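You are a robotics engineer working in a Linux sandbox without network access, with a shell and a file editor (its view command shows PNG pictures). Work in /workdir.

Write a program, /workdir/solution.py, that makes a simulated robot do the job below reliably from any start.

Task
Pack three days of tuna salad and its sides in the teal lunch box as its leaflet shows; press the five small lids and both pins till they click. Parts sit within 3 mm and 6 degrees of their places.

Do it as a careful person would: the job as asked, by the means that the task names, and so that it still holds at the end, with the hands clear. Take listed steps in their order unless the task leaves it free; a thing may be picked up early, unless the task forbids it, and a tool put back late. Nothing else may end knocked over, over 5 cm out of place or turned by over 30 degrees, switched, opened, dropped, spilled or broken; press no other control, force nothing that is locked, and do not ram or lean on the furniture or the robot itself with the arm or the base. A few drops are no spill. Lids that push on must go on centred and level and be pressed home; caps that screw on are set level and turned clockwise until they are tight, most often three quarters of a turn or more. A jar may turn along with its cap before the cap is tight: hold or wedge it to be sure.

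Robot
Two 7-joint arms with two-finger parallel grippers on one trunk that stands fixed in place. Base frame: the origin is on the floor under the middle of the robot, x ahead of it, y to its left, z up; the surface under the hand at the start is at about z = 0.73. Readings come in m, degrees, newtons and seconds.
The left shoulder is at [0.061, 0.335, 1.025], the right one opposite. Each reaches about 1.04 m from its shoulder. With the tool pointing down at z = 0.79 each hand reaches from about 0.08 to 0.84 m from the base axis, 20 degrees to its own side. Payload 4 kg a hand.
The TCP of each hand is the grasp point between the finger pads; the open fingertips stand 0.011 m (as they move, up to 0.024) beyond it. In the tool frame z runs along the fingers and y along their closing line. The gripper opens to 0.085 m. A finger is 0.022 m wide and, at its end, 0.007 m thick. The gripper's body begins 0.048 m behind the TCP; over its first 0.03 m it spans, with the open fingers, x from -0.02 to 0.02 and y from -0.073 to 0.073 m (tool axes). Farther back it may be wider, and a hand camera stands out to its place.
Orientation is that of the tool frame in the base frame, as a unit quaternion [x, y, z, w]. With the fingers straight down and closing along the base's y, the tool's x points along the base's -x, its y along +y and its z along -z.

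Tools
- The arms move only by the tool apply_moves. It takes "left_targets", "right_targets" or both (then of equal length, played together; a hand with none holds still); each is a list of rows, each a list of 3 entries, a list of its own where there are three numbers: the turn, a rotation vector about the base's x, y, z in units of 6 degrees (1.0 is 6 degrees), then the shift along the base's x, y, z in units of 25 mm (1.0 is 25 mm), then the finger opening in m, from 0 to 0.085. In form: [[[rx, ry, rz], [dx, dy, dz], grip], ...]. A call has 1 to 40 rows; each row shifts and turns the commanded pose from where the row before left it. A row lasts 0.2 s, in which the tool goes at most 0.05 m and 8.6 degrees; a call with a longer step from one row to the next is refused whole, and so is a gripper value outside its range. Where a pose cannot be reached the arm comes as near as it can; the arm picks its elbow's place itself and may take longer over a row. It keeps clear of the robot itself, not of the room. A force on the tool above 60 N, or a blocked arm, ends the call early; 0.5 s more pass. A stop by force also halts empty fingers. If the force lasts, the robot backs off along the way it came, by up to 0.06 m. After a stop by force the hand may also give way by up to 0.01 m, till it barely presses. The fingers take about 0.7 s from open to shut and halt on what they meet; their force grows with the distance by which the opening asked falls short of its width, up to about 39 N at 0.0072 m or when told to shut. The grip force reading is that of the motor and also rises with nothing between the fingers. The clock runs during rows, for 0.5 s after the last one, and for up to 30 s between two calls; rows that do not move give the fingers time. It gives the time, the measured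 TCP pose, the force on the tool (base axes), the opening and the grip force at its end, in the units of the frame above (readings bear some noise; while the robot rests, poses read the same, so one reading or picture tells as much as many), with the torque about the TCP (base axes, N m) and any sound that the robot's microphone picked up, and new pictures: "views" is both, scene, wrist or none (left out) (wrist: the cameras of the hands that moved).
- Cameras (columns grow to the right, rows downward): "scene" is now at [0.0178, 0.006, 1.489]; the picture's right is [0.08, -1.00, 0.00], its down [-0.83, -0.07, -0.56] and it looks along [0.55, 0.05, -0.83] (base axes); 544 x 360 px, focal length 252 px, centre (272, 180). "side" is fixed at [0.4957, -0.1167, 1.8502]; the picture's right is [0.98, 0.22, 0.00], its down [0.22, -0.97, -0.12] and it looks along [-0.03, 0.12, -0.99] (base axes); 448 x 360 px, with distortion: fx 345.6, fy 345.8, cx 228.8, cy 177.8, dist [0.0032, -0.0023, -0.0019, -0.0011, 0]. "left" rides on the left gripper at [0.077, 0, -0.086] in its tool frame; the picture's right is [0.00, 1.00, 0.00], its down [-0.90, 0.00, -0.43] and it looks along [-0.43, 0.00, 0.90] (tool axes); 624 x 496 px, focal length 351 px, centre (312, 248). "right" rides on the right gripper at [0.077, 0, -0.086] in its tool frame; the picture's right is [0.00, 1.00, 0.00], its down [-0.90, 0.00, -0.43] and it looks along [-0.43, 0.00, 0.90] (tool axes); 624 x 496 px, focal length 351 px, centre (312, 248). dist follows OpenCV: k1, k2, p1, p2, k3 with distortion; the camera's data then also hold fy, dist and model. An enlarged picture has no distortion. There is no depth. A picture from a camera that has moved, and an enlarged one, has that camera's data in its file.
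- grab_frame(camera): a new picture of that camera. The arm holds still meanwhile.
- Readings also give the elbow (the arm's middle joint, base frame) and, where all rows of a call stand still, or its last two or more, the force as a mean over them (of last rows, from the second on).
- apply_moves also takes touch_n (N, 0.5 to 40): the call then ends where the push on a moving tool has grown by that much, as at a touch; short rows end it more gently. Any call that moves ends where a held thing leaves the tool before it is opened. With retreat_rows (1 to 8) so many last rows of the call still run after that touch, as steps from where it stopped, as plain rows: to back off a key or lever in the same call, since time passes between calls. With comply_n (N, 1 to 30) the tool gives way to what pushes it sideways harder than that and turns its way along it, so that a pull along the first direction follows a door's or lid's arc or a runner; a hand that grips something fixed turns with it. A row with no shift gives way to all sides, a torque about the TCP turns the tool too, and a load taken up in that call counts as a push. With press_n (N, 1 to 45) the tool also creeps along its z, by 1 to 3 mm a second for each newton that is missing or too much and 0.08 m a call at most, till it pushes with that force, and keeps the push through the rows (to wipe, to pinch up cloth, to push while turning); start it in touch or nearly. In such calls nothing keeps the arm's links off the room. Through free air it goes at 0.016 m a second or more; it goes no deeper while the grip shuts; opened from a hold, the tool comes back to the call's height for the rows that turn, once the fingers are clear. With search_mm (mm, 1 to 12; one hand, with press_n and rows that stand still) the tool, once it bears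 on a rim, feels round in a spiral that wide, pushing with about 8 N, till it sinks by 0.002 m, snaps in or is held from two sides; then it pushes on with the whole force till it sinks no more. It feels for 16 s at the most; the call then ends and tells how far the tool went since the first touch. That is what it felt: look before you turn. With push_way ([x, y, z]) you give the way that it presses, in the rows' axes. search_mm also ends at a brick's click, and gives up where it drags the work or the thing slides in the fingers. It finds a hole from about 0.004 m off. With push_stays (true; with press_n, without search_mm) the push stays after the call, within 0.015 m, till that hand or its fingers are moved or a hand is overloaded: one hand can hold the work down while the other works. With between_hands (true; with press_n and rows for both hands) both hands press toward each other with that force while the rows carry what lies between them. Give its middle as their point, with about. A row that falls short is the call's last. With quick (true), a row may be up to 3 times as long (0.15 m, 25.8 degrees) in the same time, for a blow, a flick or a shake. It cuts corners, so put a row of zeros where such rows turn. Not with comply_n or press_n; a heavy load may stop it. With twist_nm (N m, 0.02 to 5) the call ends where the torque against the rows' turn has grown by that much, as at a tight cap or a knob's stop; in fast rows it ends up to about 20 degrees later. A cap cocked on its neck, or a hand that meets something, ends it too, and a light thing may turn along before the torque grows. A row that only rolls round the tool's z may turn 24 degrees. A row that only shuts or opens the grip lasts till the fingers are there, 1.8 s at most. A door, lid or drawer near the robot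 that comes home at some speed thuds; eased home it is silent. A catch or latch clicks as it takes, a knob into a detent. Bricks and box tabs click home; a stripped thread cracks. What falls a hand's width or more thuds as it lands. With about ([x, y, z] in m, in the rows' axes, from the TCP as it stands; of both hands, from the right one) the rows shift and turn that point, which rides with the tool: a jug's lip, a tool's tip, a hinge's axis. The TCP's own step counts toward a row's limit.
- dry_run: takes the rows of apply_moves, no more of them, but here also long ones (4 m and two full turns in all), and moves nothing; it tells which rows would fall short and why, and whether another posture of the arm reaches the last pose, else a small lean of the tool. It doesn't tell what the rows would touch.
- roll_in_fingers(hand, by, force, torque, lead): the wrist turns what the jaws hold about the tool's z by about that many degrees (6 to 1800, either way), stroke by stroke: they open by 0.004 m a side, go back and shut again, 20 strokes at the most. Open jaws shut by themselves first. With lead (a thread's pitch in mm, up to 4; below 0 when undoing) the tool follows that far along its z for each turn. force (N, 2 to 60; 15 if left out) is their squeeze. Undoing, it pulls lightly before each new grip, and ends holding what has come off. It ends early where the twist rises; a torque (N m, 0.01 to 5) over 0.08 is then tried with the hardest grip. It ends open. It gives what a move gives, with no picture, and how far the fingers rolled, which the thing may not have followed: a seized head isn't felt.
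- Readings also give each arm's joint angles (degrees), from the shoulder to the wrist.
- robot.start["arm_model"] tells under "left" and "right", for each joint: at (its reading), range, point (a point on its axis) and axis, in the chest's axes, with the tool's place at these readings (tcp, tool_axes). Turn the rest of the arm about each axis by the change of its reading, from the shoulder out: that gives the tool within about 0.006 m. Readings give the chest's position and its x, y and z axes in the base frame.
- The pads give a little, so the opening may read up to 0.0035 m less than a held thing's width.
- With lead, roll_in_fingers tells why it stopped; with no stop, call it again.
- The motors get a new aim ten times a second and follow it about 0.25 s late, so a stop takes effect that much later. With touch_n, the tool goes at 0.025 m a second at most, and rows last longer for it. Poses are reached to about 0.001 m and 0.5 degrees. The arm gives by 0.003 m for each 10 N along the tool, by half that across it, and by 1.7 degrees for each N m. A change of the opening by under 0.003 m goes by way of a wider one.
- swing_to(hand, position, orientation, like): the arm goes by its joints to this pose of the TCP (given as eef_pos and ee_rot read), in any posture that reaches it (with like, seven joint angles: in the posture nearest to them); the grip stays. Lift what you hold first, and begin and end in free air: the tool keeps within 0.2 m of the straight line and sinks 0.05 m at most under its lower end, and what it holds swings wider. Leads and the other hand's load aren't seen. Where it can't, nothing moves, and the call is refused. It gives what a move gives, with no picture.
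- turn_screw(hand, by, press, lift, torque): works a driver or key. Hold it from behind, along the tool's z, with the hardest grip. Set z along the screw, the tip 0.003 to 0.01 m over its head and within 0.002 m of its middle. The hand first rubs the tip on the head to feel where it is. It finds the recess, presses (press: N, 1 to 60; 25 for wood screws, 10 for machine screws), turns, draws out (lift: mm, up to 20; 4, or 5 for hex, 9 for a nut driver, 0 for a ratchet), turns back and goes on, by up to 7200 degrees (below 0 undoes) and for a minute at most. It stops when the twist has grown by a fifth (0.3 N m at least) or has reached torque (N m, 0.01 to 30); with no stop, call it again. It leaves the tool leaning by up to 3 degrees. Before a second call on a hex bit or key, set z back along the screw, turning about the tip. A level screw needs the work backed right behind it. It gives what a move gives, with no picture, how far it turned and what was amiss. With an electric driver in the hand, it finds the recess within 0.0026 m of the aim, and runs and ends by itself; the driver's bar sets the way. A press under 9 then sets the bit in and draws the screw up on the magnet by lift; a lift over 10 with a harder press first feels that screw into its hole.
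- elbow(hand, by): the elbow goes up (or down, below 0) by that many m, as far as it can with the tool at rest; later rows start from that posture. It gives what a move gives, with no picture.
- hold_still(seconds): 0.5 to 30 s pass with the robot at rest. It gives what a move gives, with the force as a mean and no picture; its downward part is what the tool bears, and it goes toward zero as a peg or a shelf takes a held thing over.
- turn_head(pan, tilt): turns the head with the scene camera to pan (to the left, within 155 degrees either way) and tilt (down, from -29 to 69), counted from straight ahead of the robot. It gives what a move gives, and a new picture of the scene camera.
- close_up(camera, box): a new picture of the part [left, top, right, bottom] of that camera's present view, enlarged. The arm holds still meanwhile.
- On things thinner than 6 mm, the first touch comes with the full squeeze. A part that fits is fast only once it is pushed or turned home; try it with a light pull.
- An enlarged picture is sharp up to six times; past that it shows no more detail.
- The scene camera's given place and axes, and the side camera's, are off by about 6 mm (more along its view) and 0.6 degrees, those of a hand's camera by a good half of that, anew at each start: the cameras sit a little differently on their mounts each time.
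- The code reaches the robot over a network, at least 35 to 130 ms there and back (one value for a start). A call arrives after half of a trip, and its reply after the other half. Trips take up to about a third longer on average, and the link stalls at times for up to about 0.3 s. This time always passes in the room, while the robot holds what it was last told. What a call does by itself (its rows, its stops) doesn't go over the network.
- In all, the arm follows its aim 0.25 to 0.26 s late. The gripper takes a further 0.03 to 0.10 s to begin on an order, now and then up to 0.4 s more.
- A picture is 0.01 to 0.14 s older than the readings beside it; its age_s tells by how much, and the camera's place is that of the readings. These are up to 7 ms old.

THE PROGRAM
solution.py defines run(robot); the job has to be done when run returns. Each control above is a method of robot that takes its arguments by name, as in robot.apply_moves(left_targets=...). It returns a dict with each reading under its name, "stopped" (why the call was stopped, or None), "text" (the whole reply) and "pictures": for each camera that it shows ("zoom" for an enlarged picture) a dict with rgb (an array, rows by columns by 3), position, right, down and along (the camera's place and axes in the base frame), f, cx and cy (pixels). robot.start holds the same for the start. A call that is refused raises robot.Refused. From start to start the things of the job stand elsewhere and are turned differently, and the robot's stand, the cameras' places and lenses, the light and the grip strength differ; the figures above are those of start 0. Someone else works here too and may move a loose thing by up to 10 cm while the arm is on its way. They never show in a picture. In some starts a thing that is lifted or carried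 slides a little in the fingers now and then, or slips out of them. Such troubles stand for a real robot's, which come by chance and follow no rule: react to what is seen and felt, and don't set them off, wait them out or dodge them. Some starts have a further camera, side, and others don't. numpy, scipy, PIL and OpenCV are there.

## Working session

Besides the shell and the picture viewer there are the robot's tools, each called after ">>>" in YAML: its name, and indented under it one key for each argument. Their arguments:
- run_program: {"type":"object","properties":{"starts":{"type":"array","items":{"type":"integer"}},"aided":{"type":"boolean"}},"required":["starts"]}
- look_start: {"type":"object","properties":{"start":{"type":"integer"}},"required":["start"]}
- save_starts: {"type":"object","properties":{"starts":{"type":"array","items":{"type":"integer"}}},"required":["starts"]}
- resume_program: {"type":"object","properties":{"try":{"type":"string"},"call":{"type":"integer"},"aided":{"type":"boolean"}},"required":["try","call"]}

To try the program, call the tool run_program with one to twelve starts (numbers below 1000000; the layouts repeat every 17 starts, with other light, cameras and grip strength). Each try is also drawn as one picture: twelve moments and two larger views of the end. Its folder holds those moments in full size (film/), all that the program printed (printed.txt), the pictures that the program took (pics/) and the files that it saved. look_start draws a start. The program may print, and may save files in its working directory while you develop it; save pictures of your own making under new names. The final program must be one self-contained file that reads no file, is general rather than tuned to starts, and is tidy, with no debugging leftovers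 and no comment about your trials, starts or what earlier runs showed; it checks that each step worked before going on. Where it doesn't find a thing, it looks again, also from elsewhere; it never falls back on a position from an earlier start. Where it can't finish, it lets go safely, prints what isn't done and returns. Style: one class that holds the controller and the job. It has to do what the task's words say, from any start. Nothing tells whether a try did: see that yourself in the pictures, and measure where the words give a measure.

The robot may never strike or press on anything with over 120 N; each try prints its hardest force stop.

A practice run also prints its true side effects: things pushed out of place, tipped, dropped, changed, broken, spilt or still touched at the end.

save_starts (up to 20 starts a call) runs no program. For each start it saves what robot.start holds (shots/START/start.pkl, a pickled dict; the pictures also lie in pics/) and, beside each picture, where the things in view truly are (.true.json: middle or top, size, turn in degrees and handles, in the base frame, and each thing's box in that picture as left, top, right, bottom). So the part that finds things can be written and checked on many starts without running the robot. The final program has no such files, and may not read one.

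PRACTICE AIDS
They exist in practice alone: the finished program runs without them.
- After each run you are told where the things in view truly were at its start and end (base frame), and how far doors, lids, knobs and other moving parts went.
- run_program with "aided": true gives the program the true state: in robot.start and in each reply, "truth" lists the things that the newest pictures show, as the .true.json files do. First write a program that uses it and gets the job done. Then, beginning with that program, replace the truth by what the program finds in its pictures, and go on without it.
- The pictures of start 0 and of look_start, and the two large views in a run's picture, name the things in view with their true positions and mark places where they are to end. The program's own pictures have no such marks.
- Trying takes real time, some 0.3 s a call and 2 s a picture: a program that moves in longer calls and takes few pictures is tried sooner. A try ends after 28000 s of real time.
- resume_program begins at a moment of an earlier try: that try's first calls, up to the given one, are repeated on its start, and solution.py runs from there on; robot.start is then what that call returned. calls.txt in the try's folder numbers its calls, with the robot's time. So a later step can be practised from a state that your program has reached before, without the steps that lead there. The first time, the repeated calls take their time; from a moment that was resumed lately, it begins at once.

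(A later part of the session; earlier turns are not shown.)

>>> run_program:
  starts: [17,18,19,21,22,23,25,27]
  aided: true

```text
start 17: the program ran to its end; ended at 258 s after 136 calls; force stops 0; side effects: none; picture: runs/016_start17/film.png
truly, at the start (base frame, m): teal lunch box middle [0.602, 0.095, 0.771], turned -90.0 degrees; ice pack middle [0.488, 0.12, 0.764], turned -90.0 degrees; tuna salad tub middle [0.652, -0.09, 0.762], turned -90.0 degrees; tuna salad tub middle [0.609, -0.354, 0.75], turned 131.0 degrees; tuna salad tub middle [0.738, -0.285, 0.75], turned -152.0 degrees; green upper tier middle [0.624, 0.37, 0.765], turned -90.0 degrees; tier divider middle [0.39, 0.125, 0.765], turned 0.0 degrees; tier divider middle [0.43, 0.125, 0.765], turned 0.0 degrees; mayonnaise pot middle [0.583, -0.08, 0.759], turned 84.0 degrees; mustard pot middle [0.377, -0.252, 0.759], turned 72.0 degrees; diced celery pot middle [0.66, -0.179, 0.759], turned -86.0 degrees; diced onion pot middle [0.38, -0.361, 0.747], turned 52.0 degrees; cracker stack middle [0.432, -0.005, 0.761], turned -90.0 degrees; lunch box lid middle [0.452, 0.37, 0.758], turned -90.0 degrees; salad tub lid middle [0.735, -0.16, 0.741], turned -5.0 degrees; salad tub lid middle [0.56, -0.178, 0.747], turned -90.0 degrees
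truly, at the end (base frame, m): teal lunch box middle [0.602, 0.095, 0.771], turned -90.0 degrees; ice pack middle [0.488, 0.12, 0.764], turned -90.0 degrees; tuna salad tub middle [0.652, -0.09, 0.762], turned -90.0 degrees; tuna salad tub middle [0.609, -0.354, 0.75], turned 131.0 degrees; tuna salad tub middle [0.738, -0.285, 0.75], turned -152.0 degrees; green upper tier middle [0.624, 0.37, 0.765], turned -90.0 degrees; tier divider middle [0.39, 0.125, 0.765], turned 0.0 degrees; tier divider middle [0.43, 0.125, 0.765], turned 0.0 degrees; mayonnaise pot middle [0.583, -0.08, 0.759], turned 84.0 degrees; mustard pot middle [0.377, -0.252, 0.759], turned 72.0 degrees; diced celery pot middle [0.66, -0.179, 0.759], turned -86.0 degrees; diced onion pot middle [0.38, -0.361, 0.747], turned 52.0 degrees; cracker stack middle [0.432, -0.005, 0.761], turned -90.0 degrees; lunch box lid middle [0.452, 0.37, 0.758], turned -90.0 degrees; salad tub lid middle [0.735, -0.16, 0.741], turned -5.0 degrees; salad tub lid middle [0.56, -0.178, 0.747], turned -90.0 degrees
#0 identify 293s box [0.602, 0.096, 0.742] t0; tier [0.624, 0.37, 0.742] t0; box lid [0.452, 0.37, 0.742] t0; ice pack [0.488, 0.12, 0.742] t0; crackers [0.432, -0.004, 0.742] t0; divider [0.39, 0.125, 0.746] t0; divider [0.43, 0.125, 0.746] t0; pin [0.402, -0.07, 0.745] t0; pin [0.402, -0.12, 0.744] t0; orange lid [0.734, -0.159, 0.736] t13; orange lid [0.56, -0.177, 0.742] t0; orange lid [0.513, -0.338, 0.736] t13; red lid [0.483, -0.09, 0.742] t0; red lid [0.474, -0.222, 0.742] t0; tub [0.652, -0.089, 0.742] t0; tub [0.61, -0.354, 0.73] t0; tub [0.738, -0.284, 0.73] t0; onion [0.381, -0.361, 0.73] t0; celery [0.66, -0.178, 0.742] t0; mustard [0.377, -0.252, 0.742] t0; mayonnaise MISSING
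#1 identify 6s mayonnaise MISSING
#2 identify 4s mayonnaise MISSING
#3 identify 8s mayonnaise MISSING
Stopped: can't find the mayonnaise. Not done: ice pack, tub, tub, tub, orange lid, orange lid, orange lid, tier, mustard, mayonnaise, red lid, red lid, onion, celery, divider, divider, crackers, box lid, pin, pin.
END t=258 pictures 64

start 18: the program ran to its end; ended at 1551 s after 1052 calls; force stops 0; side effects: none; picture: runs/016_start18/film.png
truly, at the start (base frame, m): teal lunch box middle [0.552, 0.195, 0.771], turned -90.0 degrees; ice pack middle [0.438, 0.22, 0.764], turned -90.0 degrees; tuna salad tub middle [0.536, -0.271, 0.75], turned 12.0 degrees; tuna salad tub middle [0.686, -0.066, 0.756], turned 2.0 degrees; tuna salad tub middle [0.507, -0.158, 0.762], turned -83.0 degrees; green upper tier middle [0.574, 0.47, 0.765], turned -90.0 degrees; tier divider middle [0.34, 0.225, 0.765], turned 0.0 degrees; tier divider middle [0.38, 0.225, 0.765], turned 0.0 degrees; mayonnaise pot middle [0.431, -0.133, 0.759], turned 138.0 degrees; mustard pot middle [0.317, -0.231, 0.747], turned -8.0 degrees; diced celery pot middle [0.682, -0.155, 0.747], turned -60.0 degrees; diced onion pot middle [0.42, -0.049, 0.759], turned 140.0 degrees; cracker stack middle [0.382, 0.095, 0.761], turned -90.0 degrees; lunch box lid middle [0.402, 0.47, 0.758], turned -90.0 degrees; salad tub lid middle [0.419, -0.292, 0.735], turned 90.0 degrees; salad tub lid middle [0.573, 0.002, 0.747], turned 102.0 degrees
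truly, at the end (base frame, m): teal lunch box middle [0.555, 0.194, 0.771], turned -89.0 degrees; ice pack middle [0.594, 0.194, 0.769], turned -89.0 degrees; tuna salad tub middle [0.531, 0.132, 0.767], turned -5.0 degrees; tuna salad tub middle [0.53, 0.256, 0.767], turned 20.0 degrees; tuna salad tub middle [0.531, 0.195, 0.767], turned -36.0 degrees; green upper tier middle [0.555, 0.194, 0.817], turned 91.0 degrees; tier divider middle [0.555, 0.161, 0.819], turned 91.0 degrees; tier divider middle [0.555, 0.226, 0.819], turned 91.0 degrees; mayonnaise pot middle [0.586, 0.26, 0.817], turned -82.0 degrees; mustard pot middle [0.524, 0.259, 0.817], turned 136.0 degrees; diced celery pot middle [0.587, 0.128, 0.817], turned -69.0 degrees; diced onion pot middle [0.525, 0.127, 0.817], turned 177.0 degrees; cracker stack middle [0.556, 0.194, 0.819], turned -90.0 degrees; lunch box lid middle [0.556, 0.194, 0.851], turned 91.0 degrees; salad tub lid middle [0.531, 0.132, 0.787], turned 127.0 degrees; salad tub lid middle [0.53, 0.256, 0.787], turned 139.0 degrees
e 0.70 d [-0.1, 0.1, -0.2] rot [-0.3, 2.1, -0.0] 
   #242 refit box lid sure 0.87 d [0.9, -4.6, 0.0] tilt 0.0 err [-4.3, 0.0, 0.3]
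   #243 refit box lid sure 0.88 d [-0.2, -0.1, -0.0] tilt 0.0 err [-4.5, -0.1, 0.3]
    settle True 4 [-0.0, 0.3, -0.0] 0.25
    lower False [0.8, 1.0, -8.7] F [0.3, 0.8, 0.0] clicked False
   #244 hold pin sure 0.59 d [-0.4, 0.0, -0.3] rot [0.2, -0.2, 0.0] 
   #245 refit box lid sure 0.78 d [-0.9, 4.9, -0.0] tilt 0.1 err [-5.3, 4.8, 0.2]
   #246 refit box lid sure 0.84 d [-0.8, 0.2, -0.0] tilt 0.0 err [-6.1, 5.0, 0.2]
    settle False 4 [0.2, 1.8, 1.2] 0.24
    lower False [0.2, 1.5, 66.2] F [0.5, 0.7, -0.1] clicked False
   #247 hold pin sure 0.59 d [-1.0, 0.0, -0.9] rot [0.1, 0.7, 0.0] 
   #248 refit box lid sure 0.88 d [0.6, -0.6, -0.0] tilt 0.0 err [-5.6, 4.5, 0.2]
    settle True 4 [-0.1, 0.5, 1.0] 0.33
    lower False [-0.5, 0.3, -7.4] F [-1.4, 0.3, -0.2] clicked False
   #249 hold pin sure 0.68 d [0.3, 0.0, 0.3] rot [0.5, -0.6, 0.1] 
   #250 refit box lid sure 0.88 d [1.2, -0.2, 0.0] tilt 0.0 err [-4.4, 4.2, 0.2]
    settle True 4 [0.6, -1.3, 0.4] 0.34
    lower False [-0.0, 1.5, -7.7] F [0.7, 0.3, -0.1] clicked False
   #251 hold pin sure 0.54 d [-3.1, -0.1, -4.2] rot [2.1, 0.2, 0.4] 
   #252 refit box lid sure 0.75 d [0.2, 0.4, -0.1] tilt 0.0 err [-4.2, 4.6, 0.1]
    settle True 4 [1.5, 0.8, -0.3] 0.50
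    lower False [-0.3, 0.0, -7.5] F [0.5, -0.2, 0.0] clicked False
   #253 hold pin sure 0.32 d [-0.0, 0.0, 0.1] rot [-0.6, 1.7, -0.1] 
   #254 refit box lid sure 0.82 d [-1.1, 0.1, -0.0] tilt 0.0 err [-5.3, 4.7, 0.1]
    settle True 4 [1.2, -0.3, -0.0] 0.37
    lower False [0.5, 0.0, -7.4] F [-0.8, -0.1, 0.2] clicked False
   #255 hold pin sure 0.54 d [2.1, 0.0, 1.9] rot [-0.1, -0.0, -0.0] 
   #256 refit box lid sure 0.83 d [-0.1, 0.1, -0.0] tilt 0.0 err [-5.4, 4.8, 0.1]
    settle True 4 [-0.2, -0.1, -1.0] 0.11
    lower False [0.1, 0.2, -8.4] F [0.0, 0.2, 0.3] clicked False
   #257 hold pin sure 0.58 d [-0.5, -0.1, -0.5] rot [0.9, -1.6, 0.2] 
Trying again: the pin doesn't go into its place.
  plan pin left [0.548, 0.093, 0.997] h-53 l38 -> [0.551, 0.091, 0.918] h-80 l40 FINAL (1.2s) t=1535
   #258 hold pin sure 0.26 d [-3.1, -0.1, -1.1] rot [-3.5, 2.6, -1.1] 
   #259 refit box lid sure 0.00 d [0.0, 0.0, 0.0] tilt 0.0 err [-5.4, 4.8, 0.1]
Trying again: the box lid isn't where it was.
Stopped: the pin couldn't be put in its place. Not done: pin.
      call 1050 heard thud |  | F [0.7, 0.0, 0.0]
END t=1551 pictures 188

start 19: the program ran to its end; ended at 239 s after 136 calls; force stops 0; side effects: none; picture: runs/016_start19/film.png
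truly, at the start (base frame, m): teal lunch box middle [0.602, 0.095, 0.771], turned -90.0 degrees; ice pack middle [0.488, 0.12, 0.764], turned -90.0 degrees; tuna salad tub middle [0.628, -0.087, 0.762], turned -102.0 degrees; tuna salad tub middle [0.652, -0.178, 0.762], turned -90.0 degrees; tuna salad tub middle [0.652, -0.266, 0.762], turned -90.0 degrees; green upper tier middle [0.633, 0.434, 0.765], turned 91.0 degrees; tier divider middle [0.39, 0.125, 0.765], turned 0.0 degrees; tier divider middle [0.43, 0.125, 0.765], turned 0.0 degrees; mayonnaise pot middle [0.593, -0.378, 0.747], turned 56.0 degrees; mustard pot middle [0.473, -0.094, 0.759], turned -116.0 degrees; diced celery pot middle [0.491, -0.364, 0.747], turned 172.0 degrees; diced onion pot middle [0.729, -0.324, 0.747], turned 86.0 degrees; cracker stack middle [0.461, 0.24, 0.761], turned -70.0 degrees; lunch box lid middle [0.454, 0.428, 0.758], turned -96.0 degrees; salad tub lid middle [0.732, -0.242, 0.742], turned -111.0 degrees; salad tub lid middle [0.56, -0.178, 0.747], turned -90.0 degrees
truly, at the end (base frame, m): teal lunch box middle [0.602, 0.095, 0.771], turned -90.0 degrees; ice pack middle [0.488, 0.12, 0.764], turned -90.0 degrees; tuna salad tub middle [0.628, -0.087, 0.762], turned -102.0 degrees; tuna salad tub middle [0.652, -0.178, 0.762], turned -90.0 degrees; tuna salad tub middle [0.652, -0.266, 0.762], turned -90.0 degrees; green upper tier middle [0.633, 0.434, 0.765], turned 91.0 degrees; tier divider middle [0.39, 0.125, 0.765], turned 0.0 degrees; tier divider middle [0.43, 0.125, 0.765], turned 0.0 degrees; mayonnaise pot middle [0.593, -0.378, 0.747], turned 56.0 degrees; mustard pot middle [0.473, -0.094, 0.759], turned -116.0 degrees; diced celery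 pot middle [0.491, -0.364, 0.747], turned 172.0 degrees; diced onion pot middle [0.729, -0.324, 0.747], turned 86.0 degrees; cracker stack middle [0.461, 0.24, 0.761], turned -70.0 degrees; lunch box lid middle [0.454, 0.428, 0.758], turned -96.0 degrees; salad tub lid middle [0.732, -0.242, 0.742], turned -111.0 degrees; salad tub lid middle [0.56, -0.178, 0.747], turned -90.0 degrees
#0 identify 253s box [0.602, 0.095, 0.742] t0; tier [0.633, 0.434, 0.742] t0; box lid [0.454, 0.428, 0.742] t0; ice pack [0.488, 0.12, 0.742] t0; crackers [0.461, 0.24, 0.742] t0; divider [0.389, 0.125, 0.746] t0; divider [0.43, 0.125, 0.746] t0; pin [0.402, -0.12, 0.745] t0; pin [0.402, -0.07, 0.744] t0; orange lid [0.56, -0.178, 0.742] t0; orange lid [0.56, -0.266, 0.742] t0; orange lid [0.731, -0.242, 0.737] t14; red lid [0.367, -0.206, 0.739] t23; red lid [0.386, -0.36, 0.73] t0; tub [0.652, -0.266, 0.742] t0; tub [0.652, -0.178, 0.742] t0; tub [0.628, -0.087, 0.742] t0; onion [0.729, -0.324, 0.73] t0; celery [0.491, -0.364, 0.73] t0; mustard [0.473, -0.094, 0.742] t0; mayonnaise MISSING
#1 identify 1s mayonnaise MISSING
#2 identify 2s mayonnaise MISSING
#3 identify 1s mayonnaise MISSING
Stopped: can't find the mayonnaise. Not done: ice pack, tub, tub, tub, orange lid, orange lid, orange lid, tier, mustard, mayonnaise, red lid, red lid, onion, celery, divider, divider, crackers, box lid, pin, pin.
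END t=239 pictures 64

start 21: the program ran to its end; ended at 210 s after 105 calls; force stops 0; side effects: none; picture: runs/016_start21/film.png
truly, at the start (base frame, m): teal lunch box middle [0.652, 0.095, 0.771], turned -90.0 degrees; ice pack middle [0.538, 0.12, 0.764], turned -90.0 degrees; tuna salad tub middle [0.792, -0.233, 0.75], turned -109.0 degrees; tuna salad tub middle [0.699, -0.148, 0.762], turned 31.0 degrees; tuna salad tub middle [0.592, -0.379, 0.75], turned 117.0 degrees; green upper tier middle [0.669, 0.459, 0.765], turned 92.0 degrees; tier divider middle [0.44, 0.125, 0.765], turned 0.0 degrees; tier divider middle [0.48, 0.125, 0.765], turned 0.0 degrees; mayonnaise pot middle [0.675, -0.077, 0.759], turned -78.0 degrees; mustard pot middle [0.748, -0.359, 0.747], turned -6.0 degrees; diced celery pot middle [0.467, -0.334, 0.747], turned 148.0 degrees; diced onion pot middle [0.68, -0.251, 0.759], turned -27.0 degrees; cracker stack middle [0.482, -0.005, 0.761], turned -90.0 degrees; lunch box lid middle [0.48, 0.415, 0.758], turned -78.0 degrees; salad tub lid middle [0.581, -0.084, 0.747], turned -29.0 degrees; salad tub lid middle [0.61, -0.178, 0.747], turned -90.0 degrees
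truly, at the end (base frame, m): teal lunch box middle [0.654, 0.095, 0.771], turned -90.0 degrees; ice pack middle [0.693, 0.096, 0.769], turned -90.0 degrees; tuna salad tub middle [0.792, -0.233, 0.75], turned -109.0 degrees; tuna salad tub middle [0.699, -0.148, 0.762], turned 31.0 degrees; tuna salad tub middle [0.592, -0.379, 0.75], turned 117.0 degrees; green upper tier middle [0.669, 0.459, 0.765], turned 92.0 degrees; tier divider middle [0.44, 0.125, 0.765], turned 0.0 degrees; tier divider middle [0.48, 0.125, 0.765], turned 0.0 degrees; mayonnaise pot middle [0.675, -0.077, 0.759], turned -78.0 degrees; mustard pot middle [0.748, -0.359, 0.747], turned -6.0 degrees; diced celery pot middle [0.467, -0.334, 0.747], turned 148.0 degrees; diced onion pot middle [0.68, -0.251, 0.759], turned -27.0 degrees; cracker stack middle [0.482, -0.005, 0.761], turned -90.0 degrees; lunch box lid middle [0.48, 0.415, 0.758], turned -78.0 degrees; salad tub lid middle [0.581, -0.084, 0.747], turned -29.0 degrees; salad tub lid middle [0.61, -0.178, 0.747], turned -90.0 degrees
e measured one | F [-5.8, 1.0, 0.5]
      call 96 [('left hand out of reach, approached as far as the arm can', 'row 15 (row 15: the arm would meet the other arm; short by 0.005 m and 0.0 degrees)')]
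Trying again: stopped in row 16 (left hand): the arm was blocked (hand on the other arm); the commanded pose is now the measured one.
  plan ice pack left [0.692, 0.096, 0.797] h90 l0 -> [0.69, 0.095, 0.797] h-90 l0 FINAL (0.0s) t=194
      call 97 [('left hand out of reach, approached as far as the arm can', 'row 5 (row 5: the arm would meet the other arm; short by 0.034 m and 0.0 degrees)')]
   SHORT travel 108.9mm 5.1deg left [0.692, 0.096, 0.84] h90 l0 strain 0.62 [26.5, 53.4, 15.2, 40.9, -12.0, 82.8, -103.5]
   #11 refit ice pack sure 0.92 d [-0.1, -1.1, -0.6] tilt 0.7 err [-0.5, -0.6, -1.3]
      call 99 [('left hand out of reach, approached as far as the arm can', 'row 1 (row 1: the arm would meet the other arm; short by 0.044 m and 2.0 degrees)')]
      call 100 [('left hand out of reach, approached as far as the arm can', 'row 1 (row 1: the arm would meet the other arm; short by 0.043 m and 2.0 degrees)')]
      call 101 [('left hand out of reach, approached as far as the arm can', 'row 1 (row 1: the arm would meet the other arm; short by 0.043 m and 2.0 degrees)')]
      call 102 heard None | stopped in row 2 (left hand): the arm was blocked (hand on the other arm); the commanded pose is now the measured one | F [-4.9, 1.1, 0.0]
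      call 102 [('left hand out of reach, approached as far as the arm can', 'row 1 (row 1: the arm would meet the other arm; short by 0.044 m and 2.0 degrees)')]
    settle False 4 [-8.2, -15.3, 130.1] 5.94
Trying again: the fingers didn't get hold of the ice pack.
  plan ice pack left [0.693, 0.101, 0.795] h-90 l20 -> [0.69, 0.1, 0.796] h-90 l20 FINAL (0.0s) t=203
      call 104 heard None | stopped in row 12 (right hand): the arm was blocked (hand on the other arm); the commanded pose is now the measured one | F [4.2, -1.8, -2.2]
Trying again: stopped in row 12 (right hand): the arm was blocked (hand on the other arm); the commanded pose is now the measured one.
Stopped: the ice pack couldn't be put in its place. Not done: ice pack, tub, tub, tub, orange lid, orange lid, orange lid, tier, mustard, mayonnaise, red lid, red lid, onion, celery, divider, divider, crackers, box lid, pin, pin.
   SHORT travel 1.6mm 2.6deg left [0.35, 0.55, 1.0] h30 l0 strain 0.00 [-23.4, 9.4, 16.5, 105.4, -3.1, 63.8, 12.9]
END t=210 pictures 32

start 22: the program ran to its end; ended at 442 s after 267 calls; force stops 0; side effects: none; picture: runs/016_start22/film.png
truly, at the start (base frame, m): teal lunch box middle [0.64, 0.153, 0.771], turned -89.0 degrees; ice pack middle [0.525, 0.177, 0.764], turned -89.0 degrees; tuna salad tub middle [0.69, -0.19, 0.762], turned -61.0 degrees; tuna salad tub middle [0.589, -0.14, 0.762], turned -179.0 degrees; tuna salad tub middle [0.524, -0.23, 0.762], turned -65.0 degrees; green upper tier middle [0.659, 0.428, 0.765], turned -89.0 degrees; tier divider middle [0.427, 0.181, 0.765], turned 1.0 degrees; tier divider middle [0.467, 0.181, 0.765], turned 1.0 degrees; mayonnaise pot middle [0.441, -0.209, 0.759], turned 179.0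 degrees; mustard pot middle [0.497, -0.036, 0.759], turned 48.0 degrees; diced celery pot middle [0.703, -0.074, 0.759], turned -131.0 degrees; diced onion pot middle [0.784, -0.135, 0.746], turned 95.0 degrees; cracker stack middle [0.471, 0.052, 0.761], turned -89.0 degrees; lunch box lid middle [0.484, 0.461, 0.758], turned -90.0 degrees; salad tub lid middle [0.662, -0.306, 0.735], turned -45.0 degrees; salad tub lid middle [0.592, -0.062, 0.747], turned -86.0 degrees
truly, at the end (base frame, m): teal lunch box middle [0.637, 0.153, 0.771], turned -89.0 degrees; ice pack middle [0.676, 0.153, 0.769], turned -89.0 degrees; tuna salad tub middle [0.614, 0.152, 0.767], turned 77.0 degrees; tuna salad tub middle [0.613, 0.216, 0.767], turned -115.0 degrees; tuna salad tub middle [0.573, -0.149, 0.762], turned 0.0 degrees; green upper tier middle [0.659, 0.428, 0.765], turned -89.0 degrees; tier divider middle [0.427, 0.181, 0.765], turned 1.0 degrees; tier divider middle [0.467, 0.181, 0.765], turned 1.0 degrees; mayonnaise pot middle [0.441, -0.209, 0.759], turned 179.0 degrees; mustard pot middle [0.497, -0.036, 0.759], turned 48.0 degrees; diced celery pot middle [0.703, -0.074, 0.759], turned -131.0 degrees; diced onion pot middle [0.784, -0.135, 0.746], turned 95.0 degrees; cracker stack middle [0.471, 0.052, 0.761], turned -89.0 degrees; lunch box lid middle [0.484, 0.461, 0.758], turned -90.0 degrees; salad tub lid middle [0.662, -0.306, 0.735], turned -45.0 degrees; salad tub lid middle [0.592, -0.062, 0.747], turned -86.0 degrees
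0 [9.7, 69.2, -41.6, 15.5, -4.0, 117.6, 111.4]
#37 identify 1s tub [0.54, 0.013, 0.746] t5
  plan tub right [0.543, 0.011, 0.796] h80 l16 -> [0.617, 0.087, 0.798] h110 l20 FINAL (0.7s) t=368
   #38 refit tub sure 0.50 d [-2.7, -0.4, -0.6] tilt 5.6 err [-2.8, -2.6, 3.4]
   #39 refit tub sure 0.52 d [-0.5, -0.2, -0.4] tilt 6.3 err [-3.1, -2.7, 3.0]
    settle True 4 [-0.3, -0.7, 0.1] 0.53
    width 0.0541 34.7
   #40 hold tub sure 0.51 d [2.8, 0.1, 7.1] rot [-0.6, -15.0, 0.0] err [0.5, -6.0, -4.0]
Trying again: the tub has slid in the fingers.
  plan tub right [0.615, 0.086, 0.868] h101 l20 -> [0.619, 0.081, 0.802] h110 l35 FINAL (0.8s) t=383
   #41 hold tub sure 0.60 d [0.1, 0.0, 0.0] rot [-0.0, -0.4, -0.0] err [0.5, -4.5, -5.3]
   #42 refit box sure 0.93 d [-0.3, -2.1, 0.1] tilt 0.2 err [0.4, 0.4, -0.4]
    settle True 3 [-0.2, -0.1, -0.6] 0.15
      call 240 heard None | stopped in row 7 (right hand): the force on the tool changed by as much as was asked; the commanded pose now lies on the row's line, as far along as t | F [0.7, -0.2, 0.8]
    lower True [0.0, -0.5, 1.2] F [0.7, -0.2, 0.8] clicked False
   #43 refit tub sure 0.53 d [0.5, 2.8, 0.9] tilt 0.6 err [1.8, -5.1, -2.4]
   #44 refit tub sure 0.65 d [-1.4, 0.9, 2.4] tilt 1.4 err [0.4, -3.5, -0.0]
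   #45 refit tub sure 0.67 d [-0.5, -0.7, 0.6] tilt 1.6 err [0.3, -3.4, 0.5]
  plan tub left [0.612, 0.095, 0.803] h-44 l10 -> [0.614, 0.088, 0.798] h55 l10 FINAL (0.8s) t=396
   #46 refit tub sure 0.57 d [-0.0, 0.9, 0.6] tilt 2.2 err [0.6, -3.7, 1.1]
    settle True 4 [0.3, 1.0, 0.8] 0.14
    width 0.0535 34.3
   #47 hold tub sure 0.45 d [5.2, -0.2, 6.8] rot [1.3, -28.4, -0.1] err [-2.3, -5.8, -1.9]
Trying again: the tub has slid in the fingers.
  plan tub left [0.614, 0.089, 0.868] h55 l10 -> [0.564, -0.123, 0.796] h-81 l38 rest (2.3s) t=419
   #48 hold tub sure 0.59 d [2.5, 0.0, -0.5] rot [-0.6, -5.3, -0.1] err [-2.6, 4.9, -3.2]
    settle True 4 [0.1, 0.2, 1.4] 0.41
      call 263 heard None | stopped in row 4 (left hand): the force on the tool changed by as much as was asked; the commanded pose now lies on the row's line, as far along as th | F [0.5, -0.7, 0.4]
   #49 refit tub sure 0.29 d [4.6, -1.7, 1.1] tilt 0.2 err [-6.3, 15.3, 4.4]
Trying again: the tub isn't where it was.
Stopped: the tub couldn't be put in its place. Not done: tub, orange lid, orange lid, orange lid, tier, mustard, mayonnaise, red lid, red lid, onion, celery, divider, divider, crackers, box lid, pin, pin.
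END t=442 pictures 71

start 23: the program ran to its end; ended at 1272 s after 793 calls; force stops 0; side effects: none; picture: runs/016_start23/film.png
truly, at the start (base frame, m): teal lunch box middle [0.594, 0.161, 0.771], turned -89.0 degrees; ice pack middle [0.479, 0.183, 0.764], turned -89.0 degrees; tuna salad tub middle [0.648, -0.022, 0.762], turned -89.0 degrees; tuna salad tub middle [0.745, -0.117, 0.75], turned 24.0 degrees; tuna salad tub middle [0.595, -0.229, 0.762], turned -39.0 degrees; green upper tier middle [0.632, 0.509, 0.765], turned 175.0 degrees; tier divider middle [0.381, 0.186, 0.765], turned 1.0 degrees; tier divider middle [0.421, 0.187, 0.765], turned 1.0 degrees; mayonnaise pot middle [0.454, -0.061, 0.759], turned -39.0 degrees; mustard pot middle [0.681, -0.29, 0.747], turned -10.0 degrees; diced celery pot middle [0.495, -0.292, 0.747], turned -163.0 degrees; diced onion pot middle [0.657, -0.097, 0.759], turned -135.0 degrees; cracker stack middle [0.454, 0.07, 0.761], turned 99.0 degrees; lunch box lid middle [0.396, 0.501, 0.757], turned 94.0 degrees; salad tub lid middle [0.556, -0.025, 0.747], turned -89.0 degrees; salad tub lid middle [0.559, -0.113, 0.747], turned -89.0 degrees
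truly, at the end (base frame, m): teal lunch box middle [0.591, 0.157, 0.771], turned -90.0 degrees; ice pack middle [0.63, 0.157, 0.769], turned -90.0 degrees; tuna salad tub middle [0.566, 0.219, 0.767], turned -53.0 degrees; tuna salad tub middle [0.566, 0.156, 0.767], turned 28.0 degrees; tuna salad tub middle [0.567, 0.093, 0.767], turned -65.0 degrees; green upper tier middle [0.591, 0.156, 0.817], turned 90.0 degrees; tier divider middle [0.591, 0.124, 0.819], turned 90.0 degrees; tier divider middle [0.591, 0.189, 0.819], turned 90.0 degrees; mayonnaise pot middle [0.622, 0.222, 0.817], turned 69.0 degrees; mustard pot middle [0.561, 0.222, 0.817], turned -10.0 degrees; diced celery pot middle [0.622, 0.091, 0.817], turned -171.0 degrees; diced onion pot middle [0.56, 0.091, 0.817], turned -99.0 degrees; cracker stack middle [0.591, 0.156, 0.819], turned 90.0 degrees; lunch box lid middle [0.592, 0.157, 0.851], turned -90.0 degrees; salad tub lid middle [0.566, 0.219, 0.787], turned 55.0 degrees; salad tub lid middle [0.566, 0.156, 0.787], turned -44.0 degrees
7.6] F [0.0, -1.0, 1.4] clicked False
   #173 hold pin sure 0.62 d [0.4, -0.0, 0.7] rot [0.0, -1.2, 0.0] 
   #174 refit box lid sure 0.85 d [0.0, -0.2, -0.1] tilt 0.2 err [-0.1, -0.6, 1.2]
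    settle True 4 [0.1, 0.9, -0.3] 0.56
    lower False [0.5, 0.3, -8.3] F [-0.2, -0.1, 1.4] clicked False
   #175 hold pin sure 0.53 d [-3.0, -0.1, 3.7] rot [-0.2, 7.3, -0.3] 
   #176 refit box lid sure 0.83 d [0.1, 0.2, 0.0] tilt 0.2 err [-0.1, -0.3, 1.3]
    settle True 1 [-0.3, 0.5, 0.3] 0.27
    lower False [0.8, -0.2, -9.1] F [-0.2, 0.6, -0.2] clicked False
   #177 hold pin sure 0.56 d [-1.6, -0.0, -2.1] rot [0.1, -2.7, 0.1] 
   #178 refit box lid sure 0.86 d [-0.2, -0.3, -0.1] tilt 0.1 err [-0.3, -0.6, 1.2]
    settle True 4 [-0.4, -0.6, -0.3] 0.30
    lower False [0.5, -0.3, -7.4] F [0.7, 0.5, 0.5] clicked False
   #179 hold pin sure 0.60 d [0.6, -0.0, -0.6] rot [-0.0, 0.0, -0.0] 
   #180 refit box lid sure 0.83 d [0.1, 0.1, 0.2] tilt 0.2 err [-0.3, -0.4, 1.4]
    settle True 2 [-0.3, -0.2, 0.5] 0.26
    lower False [0.2, 1.3, -7.4] F [0.9, -0.1, -0.3] clicked False
   #181 hold pin sure 0.62 d [-0.1, 0.0, 0.1] rot [0.1, 0.4, 0.0] 
   #182 refit box lid sure 0.85 d [0.1, -0.2, 0.1] tilt 0.2 err [-0.3, -0.5, 1.5]
    settle True 4 [-0.3, -1.1, -0.6] 0.15
    lower False [-0.4, -0.8, -8.2] F [0.1, -1.0, 0.5] clicked False
   #183 hold pin sure 0.62 d [2.1, 0.0, 1.4] rot [-0.1, 1.5, -0.0] 
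Trying again: the pin doesn't go into its place.
  plan pin left [0.585, 0.045, 0.966] h54 l59 -> [0.595, 0.053, 0.887] h-126 l57 FINAL (1.0s) t=1235
   #184 hold pin sure 0.58 d [3.2, 0.1, 1.9] rot [0.2, 1.9, 0.1] 
   #185 refit box lid sure 0.58 d [0.4, 1.6, 0.0] tilt 0.0 err [0.1, 1.1, 1.5]
    settle True 3 [0.4, 0.3, 0.5] 0.21
      call 782 heard None | stopped in row 7 (left hand): the force on the tool changed by as much as was asked; the commanded pose now lies on the row's line, as far along as th | F [-0.1, -0.8, 0.7]
    lower False [0.9, -0.0, -6.4] F [-0.1, -1.8, 2.8] clicked False
   #186 hold pin sure 0.61 d [0.2, -0.1, 0.5] rot [-0.4, -2.3, -0.2] 
   #187 refit box lid sure 0.53 d [4.1, -0.7, -0.0] tilt 0.0 err [4.2, 0.4, 1.5]
   #188 refit box lid sure 0.40 d [-1.0, 2.3, -0.0] tilt 0.0 err [3.2, 2.7, 1.5]
   #189 refit box lid sure 0.50 d [1.8, 2.0, -0.0] tilt 0.0 err [5.0, 4.7, 1.5]
Trying again: the box lid isn't where it was.
Stopped: the pin couldn't be put in its place. Not done: pin.
      call 791 heard thud |  | F [0.5, -1.0, 0.4]
END t=1272 pictures 177

start 25: the program ran to its end; ended at 507 s after 297 calls; force stops 0; side effects: none; picture: runs/016_start25/film.png
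truly, at the start (base frame, m): teal lunch box middle [0.679, 0.128, 0.771], turned -87.0 degrees; ice pack middle [0.527, 0.132, 0.764], turned -90.0 degrees; tuna salad tub middle [0.721, -0.097, 0.762], turned -172.0 degrees; tuna salad tub middle [0.522, -0.371, 0.75], turned 156.0 degrees; tuna salad tub middle [0.775, -0.18, 0.756], turned -50.0 degrees; green upper tier middle [0.661, 0.383, 0.765], turned -90.0 degrees; tier divider middle [0.429, 0.136, 0.765], turned 0.0 degrees; tier divider middle [0.469, 0.137, 0.765], turned 0.0 degrees; mayonnaise pot middle [0.526, -0.075, 0.759], turned 127.0 degrees; mustard pot middle [0.435, -0.364, 0.747], turned 93.0 degrees; diced celery pot middle [0.708, -0.349, 0.746], turned -178.0 degrees; diced onion pot middle [0.643, -0.24, 0.759], turned -1.0 degrees; cracker stack middle [0.471, 0.007, 0.761], turned -90.0 degrees; lunch box lid middle [0.489, 0.382, 0.758], turned -90.0 degrees; salad tub lid middle [0.6, -0.078, 0.747], turned -90.0 degrees; salad tub lid middle [0.6, -0.166, 0.747], turned -90.0 degrees
truly, at the end (base frame, m): teal lunch box middle [0.679, 0.128, 0.771], turned -87.0 degrees; ice pack middle [0.718, 0.13, 0.769], turned -87.0 degrees; tuna salad tub middle [0.651, 0.189, 0.767], turned -106.0 degrees; tuna salad tub middle [0.522, -0.371, 0.75], turned 156.0 degrees; tuna salad tub middle [0.775, -0.18, 0.756], turned -50.0 degrees; green upper tier middle [0.661, 0.383, 0.765], turned -90.0 degrees; tier divider middle [0.429, 0.136, 0.765], turned 0.0 degrees; tier divider middle [0.469, 0.137, 0.765], turned 0.0 degrees; mayonnaise pot middle [0.526, -0.075, 0.759], turned 127.0 degrees; mustard pot middle [0.435, -0.364, 0.747], turned 93.0 degrees; diced celery pot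 middle [0.708, -0.349, 0.746], turned -178.0 degrees; diced onion pot middle [0.643, -0.24, 0.759], turned -1.0 degrees; cracker stack middle [0.471, 0.007, 0.761], turned -90.0 degrees; lunch box lid middle [0.489, 0.382, 0.758], turned -90.0 degrees; salad tub lid middle [0.6, -0.078, 0.747], turned -90.0 degrees; salad tub lid middle [0.6, -0.166, 0.747], turned -90.0 degrees
er); short by 0.043 m and 6.0 degrees)')]
   SHORT travel 287.9mm 35.6deg left [0.795, -0.18, 0.819] h-1 l18 strain 1.00 [23.1, 72.2, -12.2, 2.4, 13.0, 109.1, 10.1]
   #25 refit tub sure 0.00 d [0.0, 0.0, 0.0] tilt 17.6 err [-0.3, -0.4, 0.4]
Trying again: the tub isn't where it was.
      call 257 [('left hand out of reach, approached as far as the arm can', 'row 1 (row 1: joint 4 at its end (1 is at the shoulder); short by 0.029 m and 0.0 degrees)')]
   SHORT travel 595.5mm 63.5deg left [0.35, 0.55, 1.0] h30 l0 strain 0.00 [23.1, 72.2, -12.1, 1.1, 13.0, 110.1, 10.3]
#26 identify 4s tub [0.768, -0.18, 0.737] t17
  plan tub left [0.784, -0.18, 0.786] h-0 l17 -> [0.655, 0.127, 0.799] h-42 l0 FINAL (0.7s) t=465
      call 275 [('left hand out of reach, approached as far as the arm can', 'row 1 (row 1: joint 4 at its end (1 is at the shoulder); short by 0.043 m and 6.0 degrees)')]
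   SHORT travel 288.6mm 35.5deg left [0.794, -0.18, 0.82] h-0 l17 strain 1.00 [23.3, 72.2, -12.0, 1.1, 12.8, 109.9, 9.6]
   #27 refit tub sure 0.00 d [0.0, 0.0, 0.0] tilt 17.4 err [-0.4, -0.3, 0.8]
Trying again: the tub isn't where it was.
      call 277 [('left hand out of reach, approached as far as the arm can', 'row 1 (row 1: joint 4 at its end (1 is at the shoulder); short by 0.026 m and 0.0 degrees)')]
   SHORT travel 595.9mm 63.0deg left [0.35, 0.55, 1.0] h30 l0 strain 0.00 [23.3, 71.7, -11.9, 1.1, 12.8, 110.3, 9.6]
#28 identify 3s tub [0.768, -0.18, 0.735] t23
  plan tub left [0.787, -0.184, 0.783] h-9 l23 -> [0.655, 0.127, 0.799] h-42 l0 FINAL (0.4s) t=497
      call 295 [('left hand out of reach, approached as far as the arm can', 'row 1 (row 1: joint 4 at its end (1 is at the shoulder); short by 0.036 m and 4.0 degrees)')]
   SHORT travel 299.8mm 30.5deg left [0.801, -0.186, 0.815] h-9 l23 strain 1.00 [23.5, 71.7, -11.8, 1.1, 12.6, 110.2, 9.5]
   #29 refit tub sure 0.00 d [0.0, 0.0, 0.0] tilt 22.8 err [0.6, -1.3, -1.9]
Trying again: the tub isn't where it was.
Stopped: the tub couldn't be put in its place. Not done: tub, tub, orange lid, orange lid, orange lid, tier, mustard, mayonnaise, red lid, red lid, onion, celery, divider, divider, crackers, box lid, pin, pin.
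      call 297 [('left hand out of reach, approached as far as the arm can', 'row 1 (row 1: joint 4 at its end (1 is at the shoulder); short by 0.021 m and 0.0 degrees)')]
   SHORT travel 595.2mm 62.9deg left [0.35, 0.55, 1.0] h30 l0 strain 0.00 [23.4, 71.0, -11.8, 1.5, 12.6, 110.4, 9.5]
END t=507 pictures 121

start 27: the program ran to its end; ended at 368 s after 216 calls; force stops 1, the hardest at 66 N; side effects: none; picture: runs/016_start27/film.png
truly, at the start (base frame, m): teal lunch box middle [0.502, 0.245, 0.771], turned -90.0 degrees; ice pack middle [0.388, 0.27, 0.764], turned -90.0 degrees; tuna salad tub middle [0.638, -0.021, 0.756], turned -160.0 degrees; tuna salad tub middle [0.54, 0.068, 0.762], turned -2.0 degrees; tuna salad tub middle [0.471, -0.021, 0.762], turned -35.0 degrees; green upper tier middle [0.524, 0.52, 0.765], turned -90.0 degrees; tier divider middle [0.29, 0.275, 0.765], turned 0.0 degrees; tier divider middle [0.33, 0.275, 0.765], turned 0.0 degrees; mayonnaise pot middle [0.366, 0.078, 0.759], turned -122.0 degrees; mustard pot middle [0.375, -0.063, 0.759], turned 144.0 degrees; diced celery pot middle [0.33, -0.204, 0.747], turned 131.0 degrees; diced onion pot middle [0.399, -0.209, 0.747], turned -11.0 degrees; cracker stack middle [0.332, 0.145, 0.761], turned -90.0 degrees; lunch box lid middle [0.352, 0.52, 0.758], turned -90.0 degrees; salad tub lid middle [0.46, 0.06, 0.747], turned -90.0 degrees; salad tub lid middle [0.758, -0.069, 0.735], turned 3.0 degrees
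truly, at the end (base frame, m): teal lunch box middle [0.502, 0.245, 0.771], turned -90.0 degrees; ice pack middle [0.54, 0.245, 0.769], turned -90.0 degrees; tuna salad tub middle [0.476, 0.247, 0.771], turned -33.0 degrees; tuna salad tub middle [0.478, 0.308, 0.767], turned 34.0 degrees; tuna salad tub middle [0.471, -0.021, 0.762], turned -35.0 degrees; green upper tier middle [0.524, 0.52, 0.765], turned -90.0 degrees; tier divider middle [0.29, 0.275, 0.765], turned 0.0 degrees; tier divider middle [0.33, 0.275, 0.765], turned 0.0 degrees; mayonnaise pot middle [0.366, 0.078, 0.759], turned -122.0 degrees; mustard pot middle [0.375, -0.063, 0.759], turned 144.0 degrees; diced celery pot middle [0.33, -0.204, 0.747], turned 131.0 degrees; diced onion pot middle [0.399, -0.209, 0.747], turned -11.0 degrees; cracker stack middle [0.332, 0.145, 0.761], turned -90.0 degrees; lunch box lid middle [0.352, 0.52, 0.758], turned -90.0 degrees; salad tub lid middle [0.46, 0.06, 0.747], turned -90.0 degrees; salad tub lid middle [0.758, -0.069, 0.735], turned 3.0 degrees
    call 204 [('right hand out of reach, approached as far as the arm can', 'row 4 (row 4: the arm would meet the other arm; short by 0.015 m and 1.0 degrees)')]
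      call 205 [('right hand out of reach, approached as far as the arm can', 'row 1 (row 1: the arm would meet the other arm; short by 0.024 m and 2.0 degrees)')]
      call 206 [('right hand out of reach, approached as far as the arm can', 'row 1 (row 1: the arm would meet the other arm; short by 0.026 m and 2.0 degrees)')]
      call 207 [('right hand out of reach, approached as far as the arm can', 'row 1 (row 1: the arm would meet the other arm; short by 0.024 m and 2.0 degrees)')]
    settle False 4 [0.9, -3.6, 50.4] 3.93
Trying again: the fingers didn't get hold of the tub.
  plan tub left [0.479, 0.245, 0.802] h-45 l10 -> [0.479, 0.245, 0.799] h-45 l0 FINAL (1.1s) t=358
      call 209 [('right hand out of reach, approached as far as the arm can', 'row 3 (row 3: the arm would meet the other arm; short by 0.026 m and 0.0 degrees)')]
   SHORT travel 786.3mm 151.8deg right [0.35, -0.55, 1.0] h-30 l0 strain 0.00 [35.8, 65.4, -26.0, 18.7, -4.4, 94.6, 74.0]
      call 210 [('left hand out of reach, approached as far as the arm can', 'row 4 (row 4: the arm would meet the other arm; short by 0.015 m and 5.0 degrees)')]
   SHORT travel 213.5mm 28.6deg left [0.485, 0.242, 0.836] h-45 l10 strain 0.00 [160.6, -70.9, 63.7, 66.2, 76.5, 119.8, -38.3]
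   #52 refit tub sure 0.85 d [8.8, 7.4, -0.7] tilt 8.6 err [6.3, 6.7, -0.5]
   #53 refit tub sure 0.78 d [-1.4, -7.2, 0.3] tilt 8.1 err [4.6, -0.6, -0.1]
   #54 refit tub sure 0.82 d [-0.9, -0.0, 0.5] tilt 7.7 err [3.5, -0.6, 0.3]
      call 214 heard None | stopped in row 1 (left hand): the force on the tool changed by as much as was asked (hand on the other arm); the commanded pose now lies on the row's  | F [0.4, 1.2, -0.9]
    settle False 1 [93.2, -23.5, 204.8] 27.24
Trying again: the fingers didn't get hold of the tub.
Stopped: the tub couldn't be put in its place. Not done: tub, tub, orange lid, orange lid, orange lid, tier, mustard, mayonnaise, red lid, red lid, onion, celery, divider, divider, crackers, box lid, pin, pin.
      call 216 heard None | stopped in row 6 (left hand): the arm was blocked (hand on the other arm); the commanded pose is now the measured one | F [12.2, 10.9, 10.3]
The hands aren't clear: stopped in row 6 (left hand): the arm was blocked (hand on the other arm); the commanded pose is now the measured one.
END t=368 pictures 59
```

```bash
cd /workdir/runs; ls 016_start18 | head; f(){ sed -e 's/the force on the tool changed by as much as was asked.*| F/TOUCH F/' -e 's/hand out of reach, approached as far as the arm can/OOR/' -e 's/stopped in //' $1 | cut -c1-170; }; f 016_start18/printed.txt | sed -n 2,95p
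```

```text
calls.txt
film
film.png
log.pkl
pics
printed.txt
solution.py
mapped 54.2 7033 (np.float64(0.73), np.float64(0.742))
STEP ice pack t=54 call 33
  plan ice pack left [0.438, 0.22, 0.792] h-90 l0 -> [0.59, 0.195, 0.797] h-90 l0 FINAL (0.1s) t=54
   #2 refit ice pack sure 0.92 d [0.1, 0.3, -0.8] tilt 0.5 err [0.3, 0.1, -0.2]
    settle True 2 [-0.5, -0.1, 0.1] 0.16
    width 0.024 39.6
   #3 hold ice pack sure 0.91 d [0.3, 0.0, 1.3] rot [-0.1, -0.4, 0.1] err [-0.4, 0.5, -1.8]
   #4 refit box sure 0.90 d [0.2, -0.3, 0.0] tilt 0.1 err [0.3, -0.1, -0.4]
    settle True 4 [0.1, -0.4, 0.1] 0.17
      call 47 heard None | row 7 (left hand): TOUCH F [0.5, 1.7, -0.3]
    lower True [0.6, -0.3, -1.4] F [-2.5, 1.8, 10.5] clicked False
   #5 refit ice pack sure 0.81 d [0.7, -0.2, 0.3] tilt 0.9 err [-0.5, -0.1, -1.4]
  done ice pack in box frame [39.2, -1.0, 3.8]
STEP tub t=114 call 51
  plan tub right [0.69, -0.069, 0.787] h26 l9 -> [0.525, 0.254, 0.798] h45 l20 FINAL (0.5s) t=114
   #6 refit tub sure 0.62 d [-0.5, 0.8, -0.2] tilt 16.9 err [-0.6, 0.2, 0.3]
    settle True 1 [0.6, -0.0, -0.3] 0.10
    width 0.0536 38.7
   #7 hold tub sure 0.61 d [-0.2, 0.0, -0.7] rot [0.3, 2.0, 0.0] err [0.4, 1.3, 1.1]
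   #8 refit box sure 0.92 d [0.6, 0.4, 0.2] tilt 0.0 err [-0.2, 0.3, -0.4]
    settle True 4 [-0.7, 1.0, -0.4] 0.25
      call 64 heard None | row 7 (right hand): TOUCH F [0.4, 0.3, 1.2]
    lower True [0.2, 0.6, 1.5] F [-1.9, -3.9, 10.2] clicked False
   #9 refit tub sure 0.64 d [-0.5, -0.9, -0.9] tilt 0.8 err [-0.2, 0.4, 1.1]
  done tub in box frame [-24.0, 62.2, 5.6]
STEP tub t=145 call 68
  plan tub left [0.507, -0.158, 0.794] h-90 l0 -> [0.529, 0.195, 0.799] h-45 l0 FINAL (0.8s) t=145
   #10 refit tub sure 0.69 d [0.1, -0.2, -0.1] tilt 0.2 err [0.3, -0.2, 0.5]
    settle True 4 [0.3, -0.7, 0.7] 0.23
    width 0.0537 39.4
   #11 hold tub sure 0.68 d [-2.2, 0.1, 0.5] rot [0.1, 2.5, -0.0] err [-0.9, -0.0, -0.7]
   #12 refit box sure 0.90 d [-0.2, -0.6, 0.3] tilt 0.1 err [-0.4, -0.3, -0.4]
    settle False 4 [-0.7, 1.9, -0.1] 0.28
    lower False [-0.4, 1.8, 9.9] F [-0.1, 0.6, -0.9] clicked False
   #13 hold tub sure 0.68 d [0.0, 0.1, -0.1] rot [0.0, 0.1, -0.0] err [-0.3, 0.4, -0.6]
   #14 refit box sure 0.88 d [0.4, 0.1, 0.3] tilt 0.1 err [-0.1, -0.3, -0.4]
    settle True 4 [-0.7, -0.5, -0.1] 0.60
      call 90 heard None | row 6 (left hand): TOUCH F [-0.5, -0.5, -0.5]
    lower False [1.2, -0.4, 3.2] F [-0.5, -0.5, -0.5] clicked False
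   #15 hold tub sure 0.68 d [-0.1, 0.1, 0.1] rot [0.1, 0.1, -0.0] err [-1.0, 0.1, -0.0]
   #16 refit box sure 0.89 d [0.1, -0.0, 0.2] tilt 0.1 err [-0.1, -0.3, -0.4]
    settle True 4 [0.6, 0.4, -1.1] 0.43
      call 97 heard None | row 5 (left hand): TOUCH F [0.1, 0.6, -0.4]
    lower False [0.3, -0.5, 3.9] F [0.1, 0.6, -0.4] clicked False
   #17 hold tub sure 0.70 d [0.0, 0.0, -0.1] rot [0.1, 0.0, -0.0] err [-0.7, 0.5, 0.0]
   #18 refit box sure 0.88 d [-0.1, -0.1, 0.6] tilt 0.1 err [-0.3, -0.4, -0.4]
    settle True 4 [0.5, -0.6, 1.0] 0.29
      call 104 heard None | row 8 (left hand): TOUCH F [-0.6, 0.4, -0.4]
    lower True [0.5, 1.2, 0.7] F [-0.6, 0.4, -0.4] clicked False
   #19 refit tub sure 0.70 d [-0.4, -0.5, -0.5] tilt 0.2 err [-0.1, -0.7, 0.8]
  done tub in box frame [-24.8, 0.7, 5.3]
STEP tub t=203 call 107
  plan tub right [0.536, -0.271, 0.782] h72 l0 -> [0.529, 0.132, 0.799] h54 l0 FINAL (0.7s) t=203
   #20 refit tub sure 0.61 d [-0.2, -0.2, -0.4] tilt 0.2 err [0.0, 0.1, 0.5]
    settle True 4 [0.7, 0.6, -0.9] 0.41
    width 0.0534 38.9
   #21 hold tub sure 0.72 d [0.1, -0.0, -0.0] rot [0.1, 0.0, 0.0] err [0.2, 0.5, 0.6]
   #22 refit box sure 0.93 d [0.3, 0.7, 0.2] tilt 0.1 err [-0.1, 0.3, -0.4]
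    settle True 4 [-0.2, 0.1, 0.8] 0.18
      call 123 heard None | row 8 (right hand): TOUCH F [0.5, -0.3, 0.8]
    lower True [-0.1, 0.2, 0.1] F [0.5, -0.3, 0.8] clicked False
   #23 refit tub sure 0.71 d [-0.2, -0.0, 0.2] tilt 0.5 err [0.0, 0.7, 0.8]
  done tub in box frame [-23.9, -62.7, 5.3]
STEP orange lid t=233 call 126
  plan orange lid left [0.573, 0.002, 0.764] h-90 l0 -> [0.529, 0.257, 0.805] h-54 l0 FINAL (1.0s) t=233
   #24 refit orange lid sure 0.81 d [0.0, -0.1, -0.0] tilt 0.4 err [0.1, -0.1, 0.0]
    settle True 2 [-0.1, 0.2, 0.4] 0.16
    width 0.0588 39.4
   #25 hold orange lid sure 0.89 d [0.2, 0.0, -1.0] rot [0.1, 1.3, 0.0] err [0.2, -0.8, 0.4]
   #26 refit box sure 0.92 d [-0.0, -2.3, 0.3] tilt 0.1 err [-0.2, -2.0, -0.4]
   #27 refit tub sure 0.74 d [-0.1, 1.5, -0.1] tilt 0.8 err [-0.0, -0.7, 0.9]
    settle True 4 [-0.1, -0.5, 0.7] 0.34
      call 140 heard snap | row 8 (left hand): TOUCH F [-0.3, -0.9, 0.3]
    lower True [0.2, -0.1, 0.4] F [-0.3, -0.9, 0.3] clicked True
   #28 refit orange lid sure 0.91 d [0.1, 0.1, -0.3] tilt 0.8 err [0.2, -0.6, 0.6]
  done orange lid in box frame [-23.6, 63.4, 40.6]
STEP orange lid t=261 call 143
  plan orange lid left [0.521, -0.08, 0.764] h-90 l0 -> [0.528, 0.194, 0.805] h-45 l0 FINAL (0.7s) t=261
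   #29 refit orange lid sure 0.87 d [-0.1, -0.4, -0.1] tilt 0.7 
    settle True 4 [-0.4, 0.8, 0.5] 0.18
    width 0.0591 39.2
   #30 hold orange lid sure 0.86 d [0.1, 0.1, -1.0] rot [0.4, 0.7, -0.0] 
   #31 refit box sure 0.90 d [0.0, 1.6, 0.3] tilt 0.1 err [-0.2, -0.4, -0.4]
   #32 refit tub sure 0.74 d [0.0, -0.3, -0.3] tilt 0.3 err [-0.1, -0.9, 0.4]
    settle True 4 [-0.7, 0.1, 0.4] 0.56
      call 158 heard snap | row 8 (left hand): TOUCH F [-0.2, 0.9, -0.5]
    lower True [1.4, 0.3, 0.7] F [-0.2, 0.9, -0.5] clicked True
   #33 refit orange lid sure 0.92 d [0.4, -0.2, -0.0] tilt 0.7 
  done orange lid in box frame [-23.1, 0.7, 40.6]
STEP orange lid t=282 call 161
  plan orange lid left [0.419, -0.289, 0.753] h-90 l10 -> [0.527, 0.134, 0.805] h-54 l10 FINAL (0.8s) t=282
   #34 refit orange lid sure 0.93 d [-0.0, -0.4, -0.2] tilt 0.7 err [-0.4, -0.5, 0.0]
    settle True 4 [-0.1, -0.4, -0.4] 0.26
    width 0.0591 39.8
```

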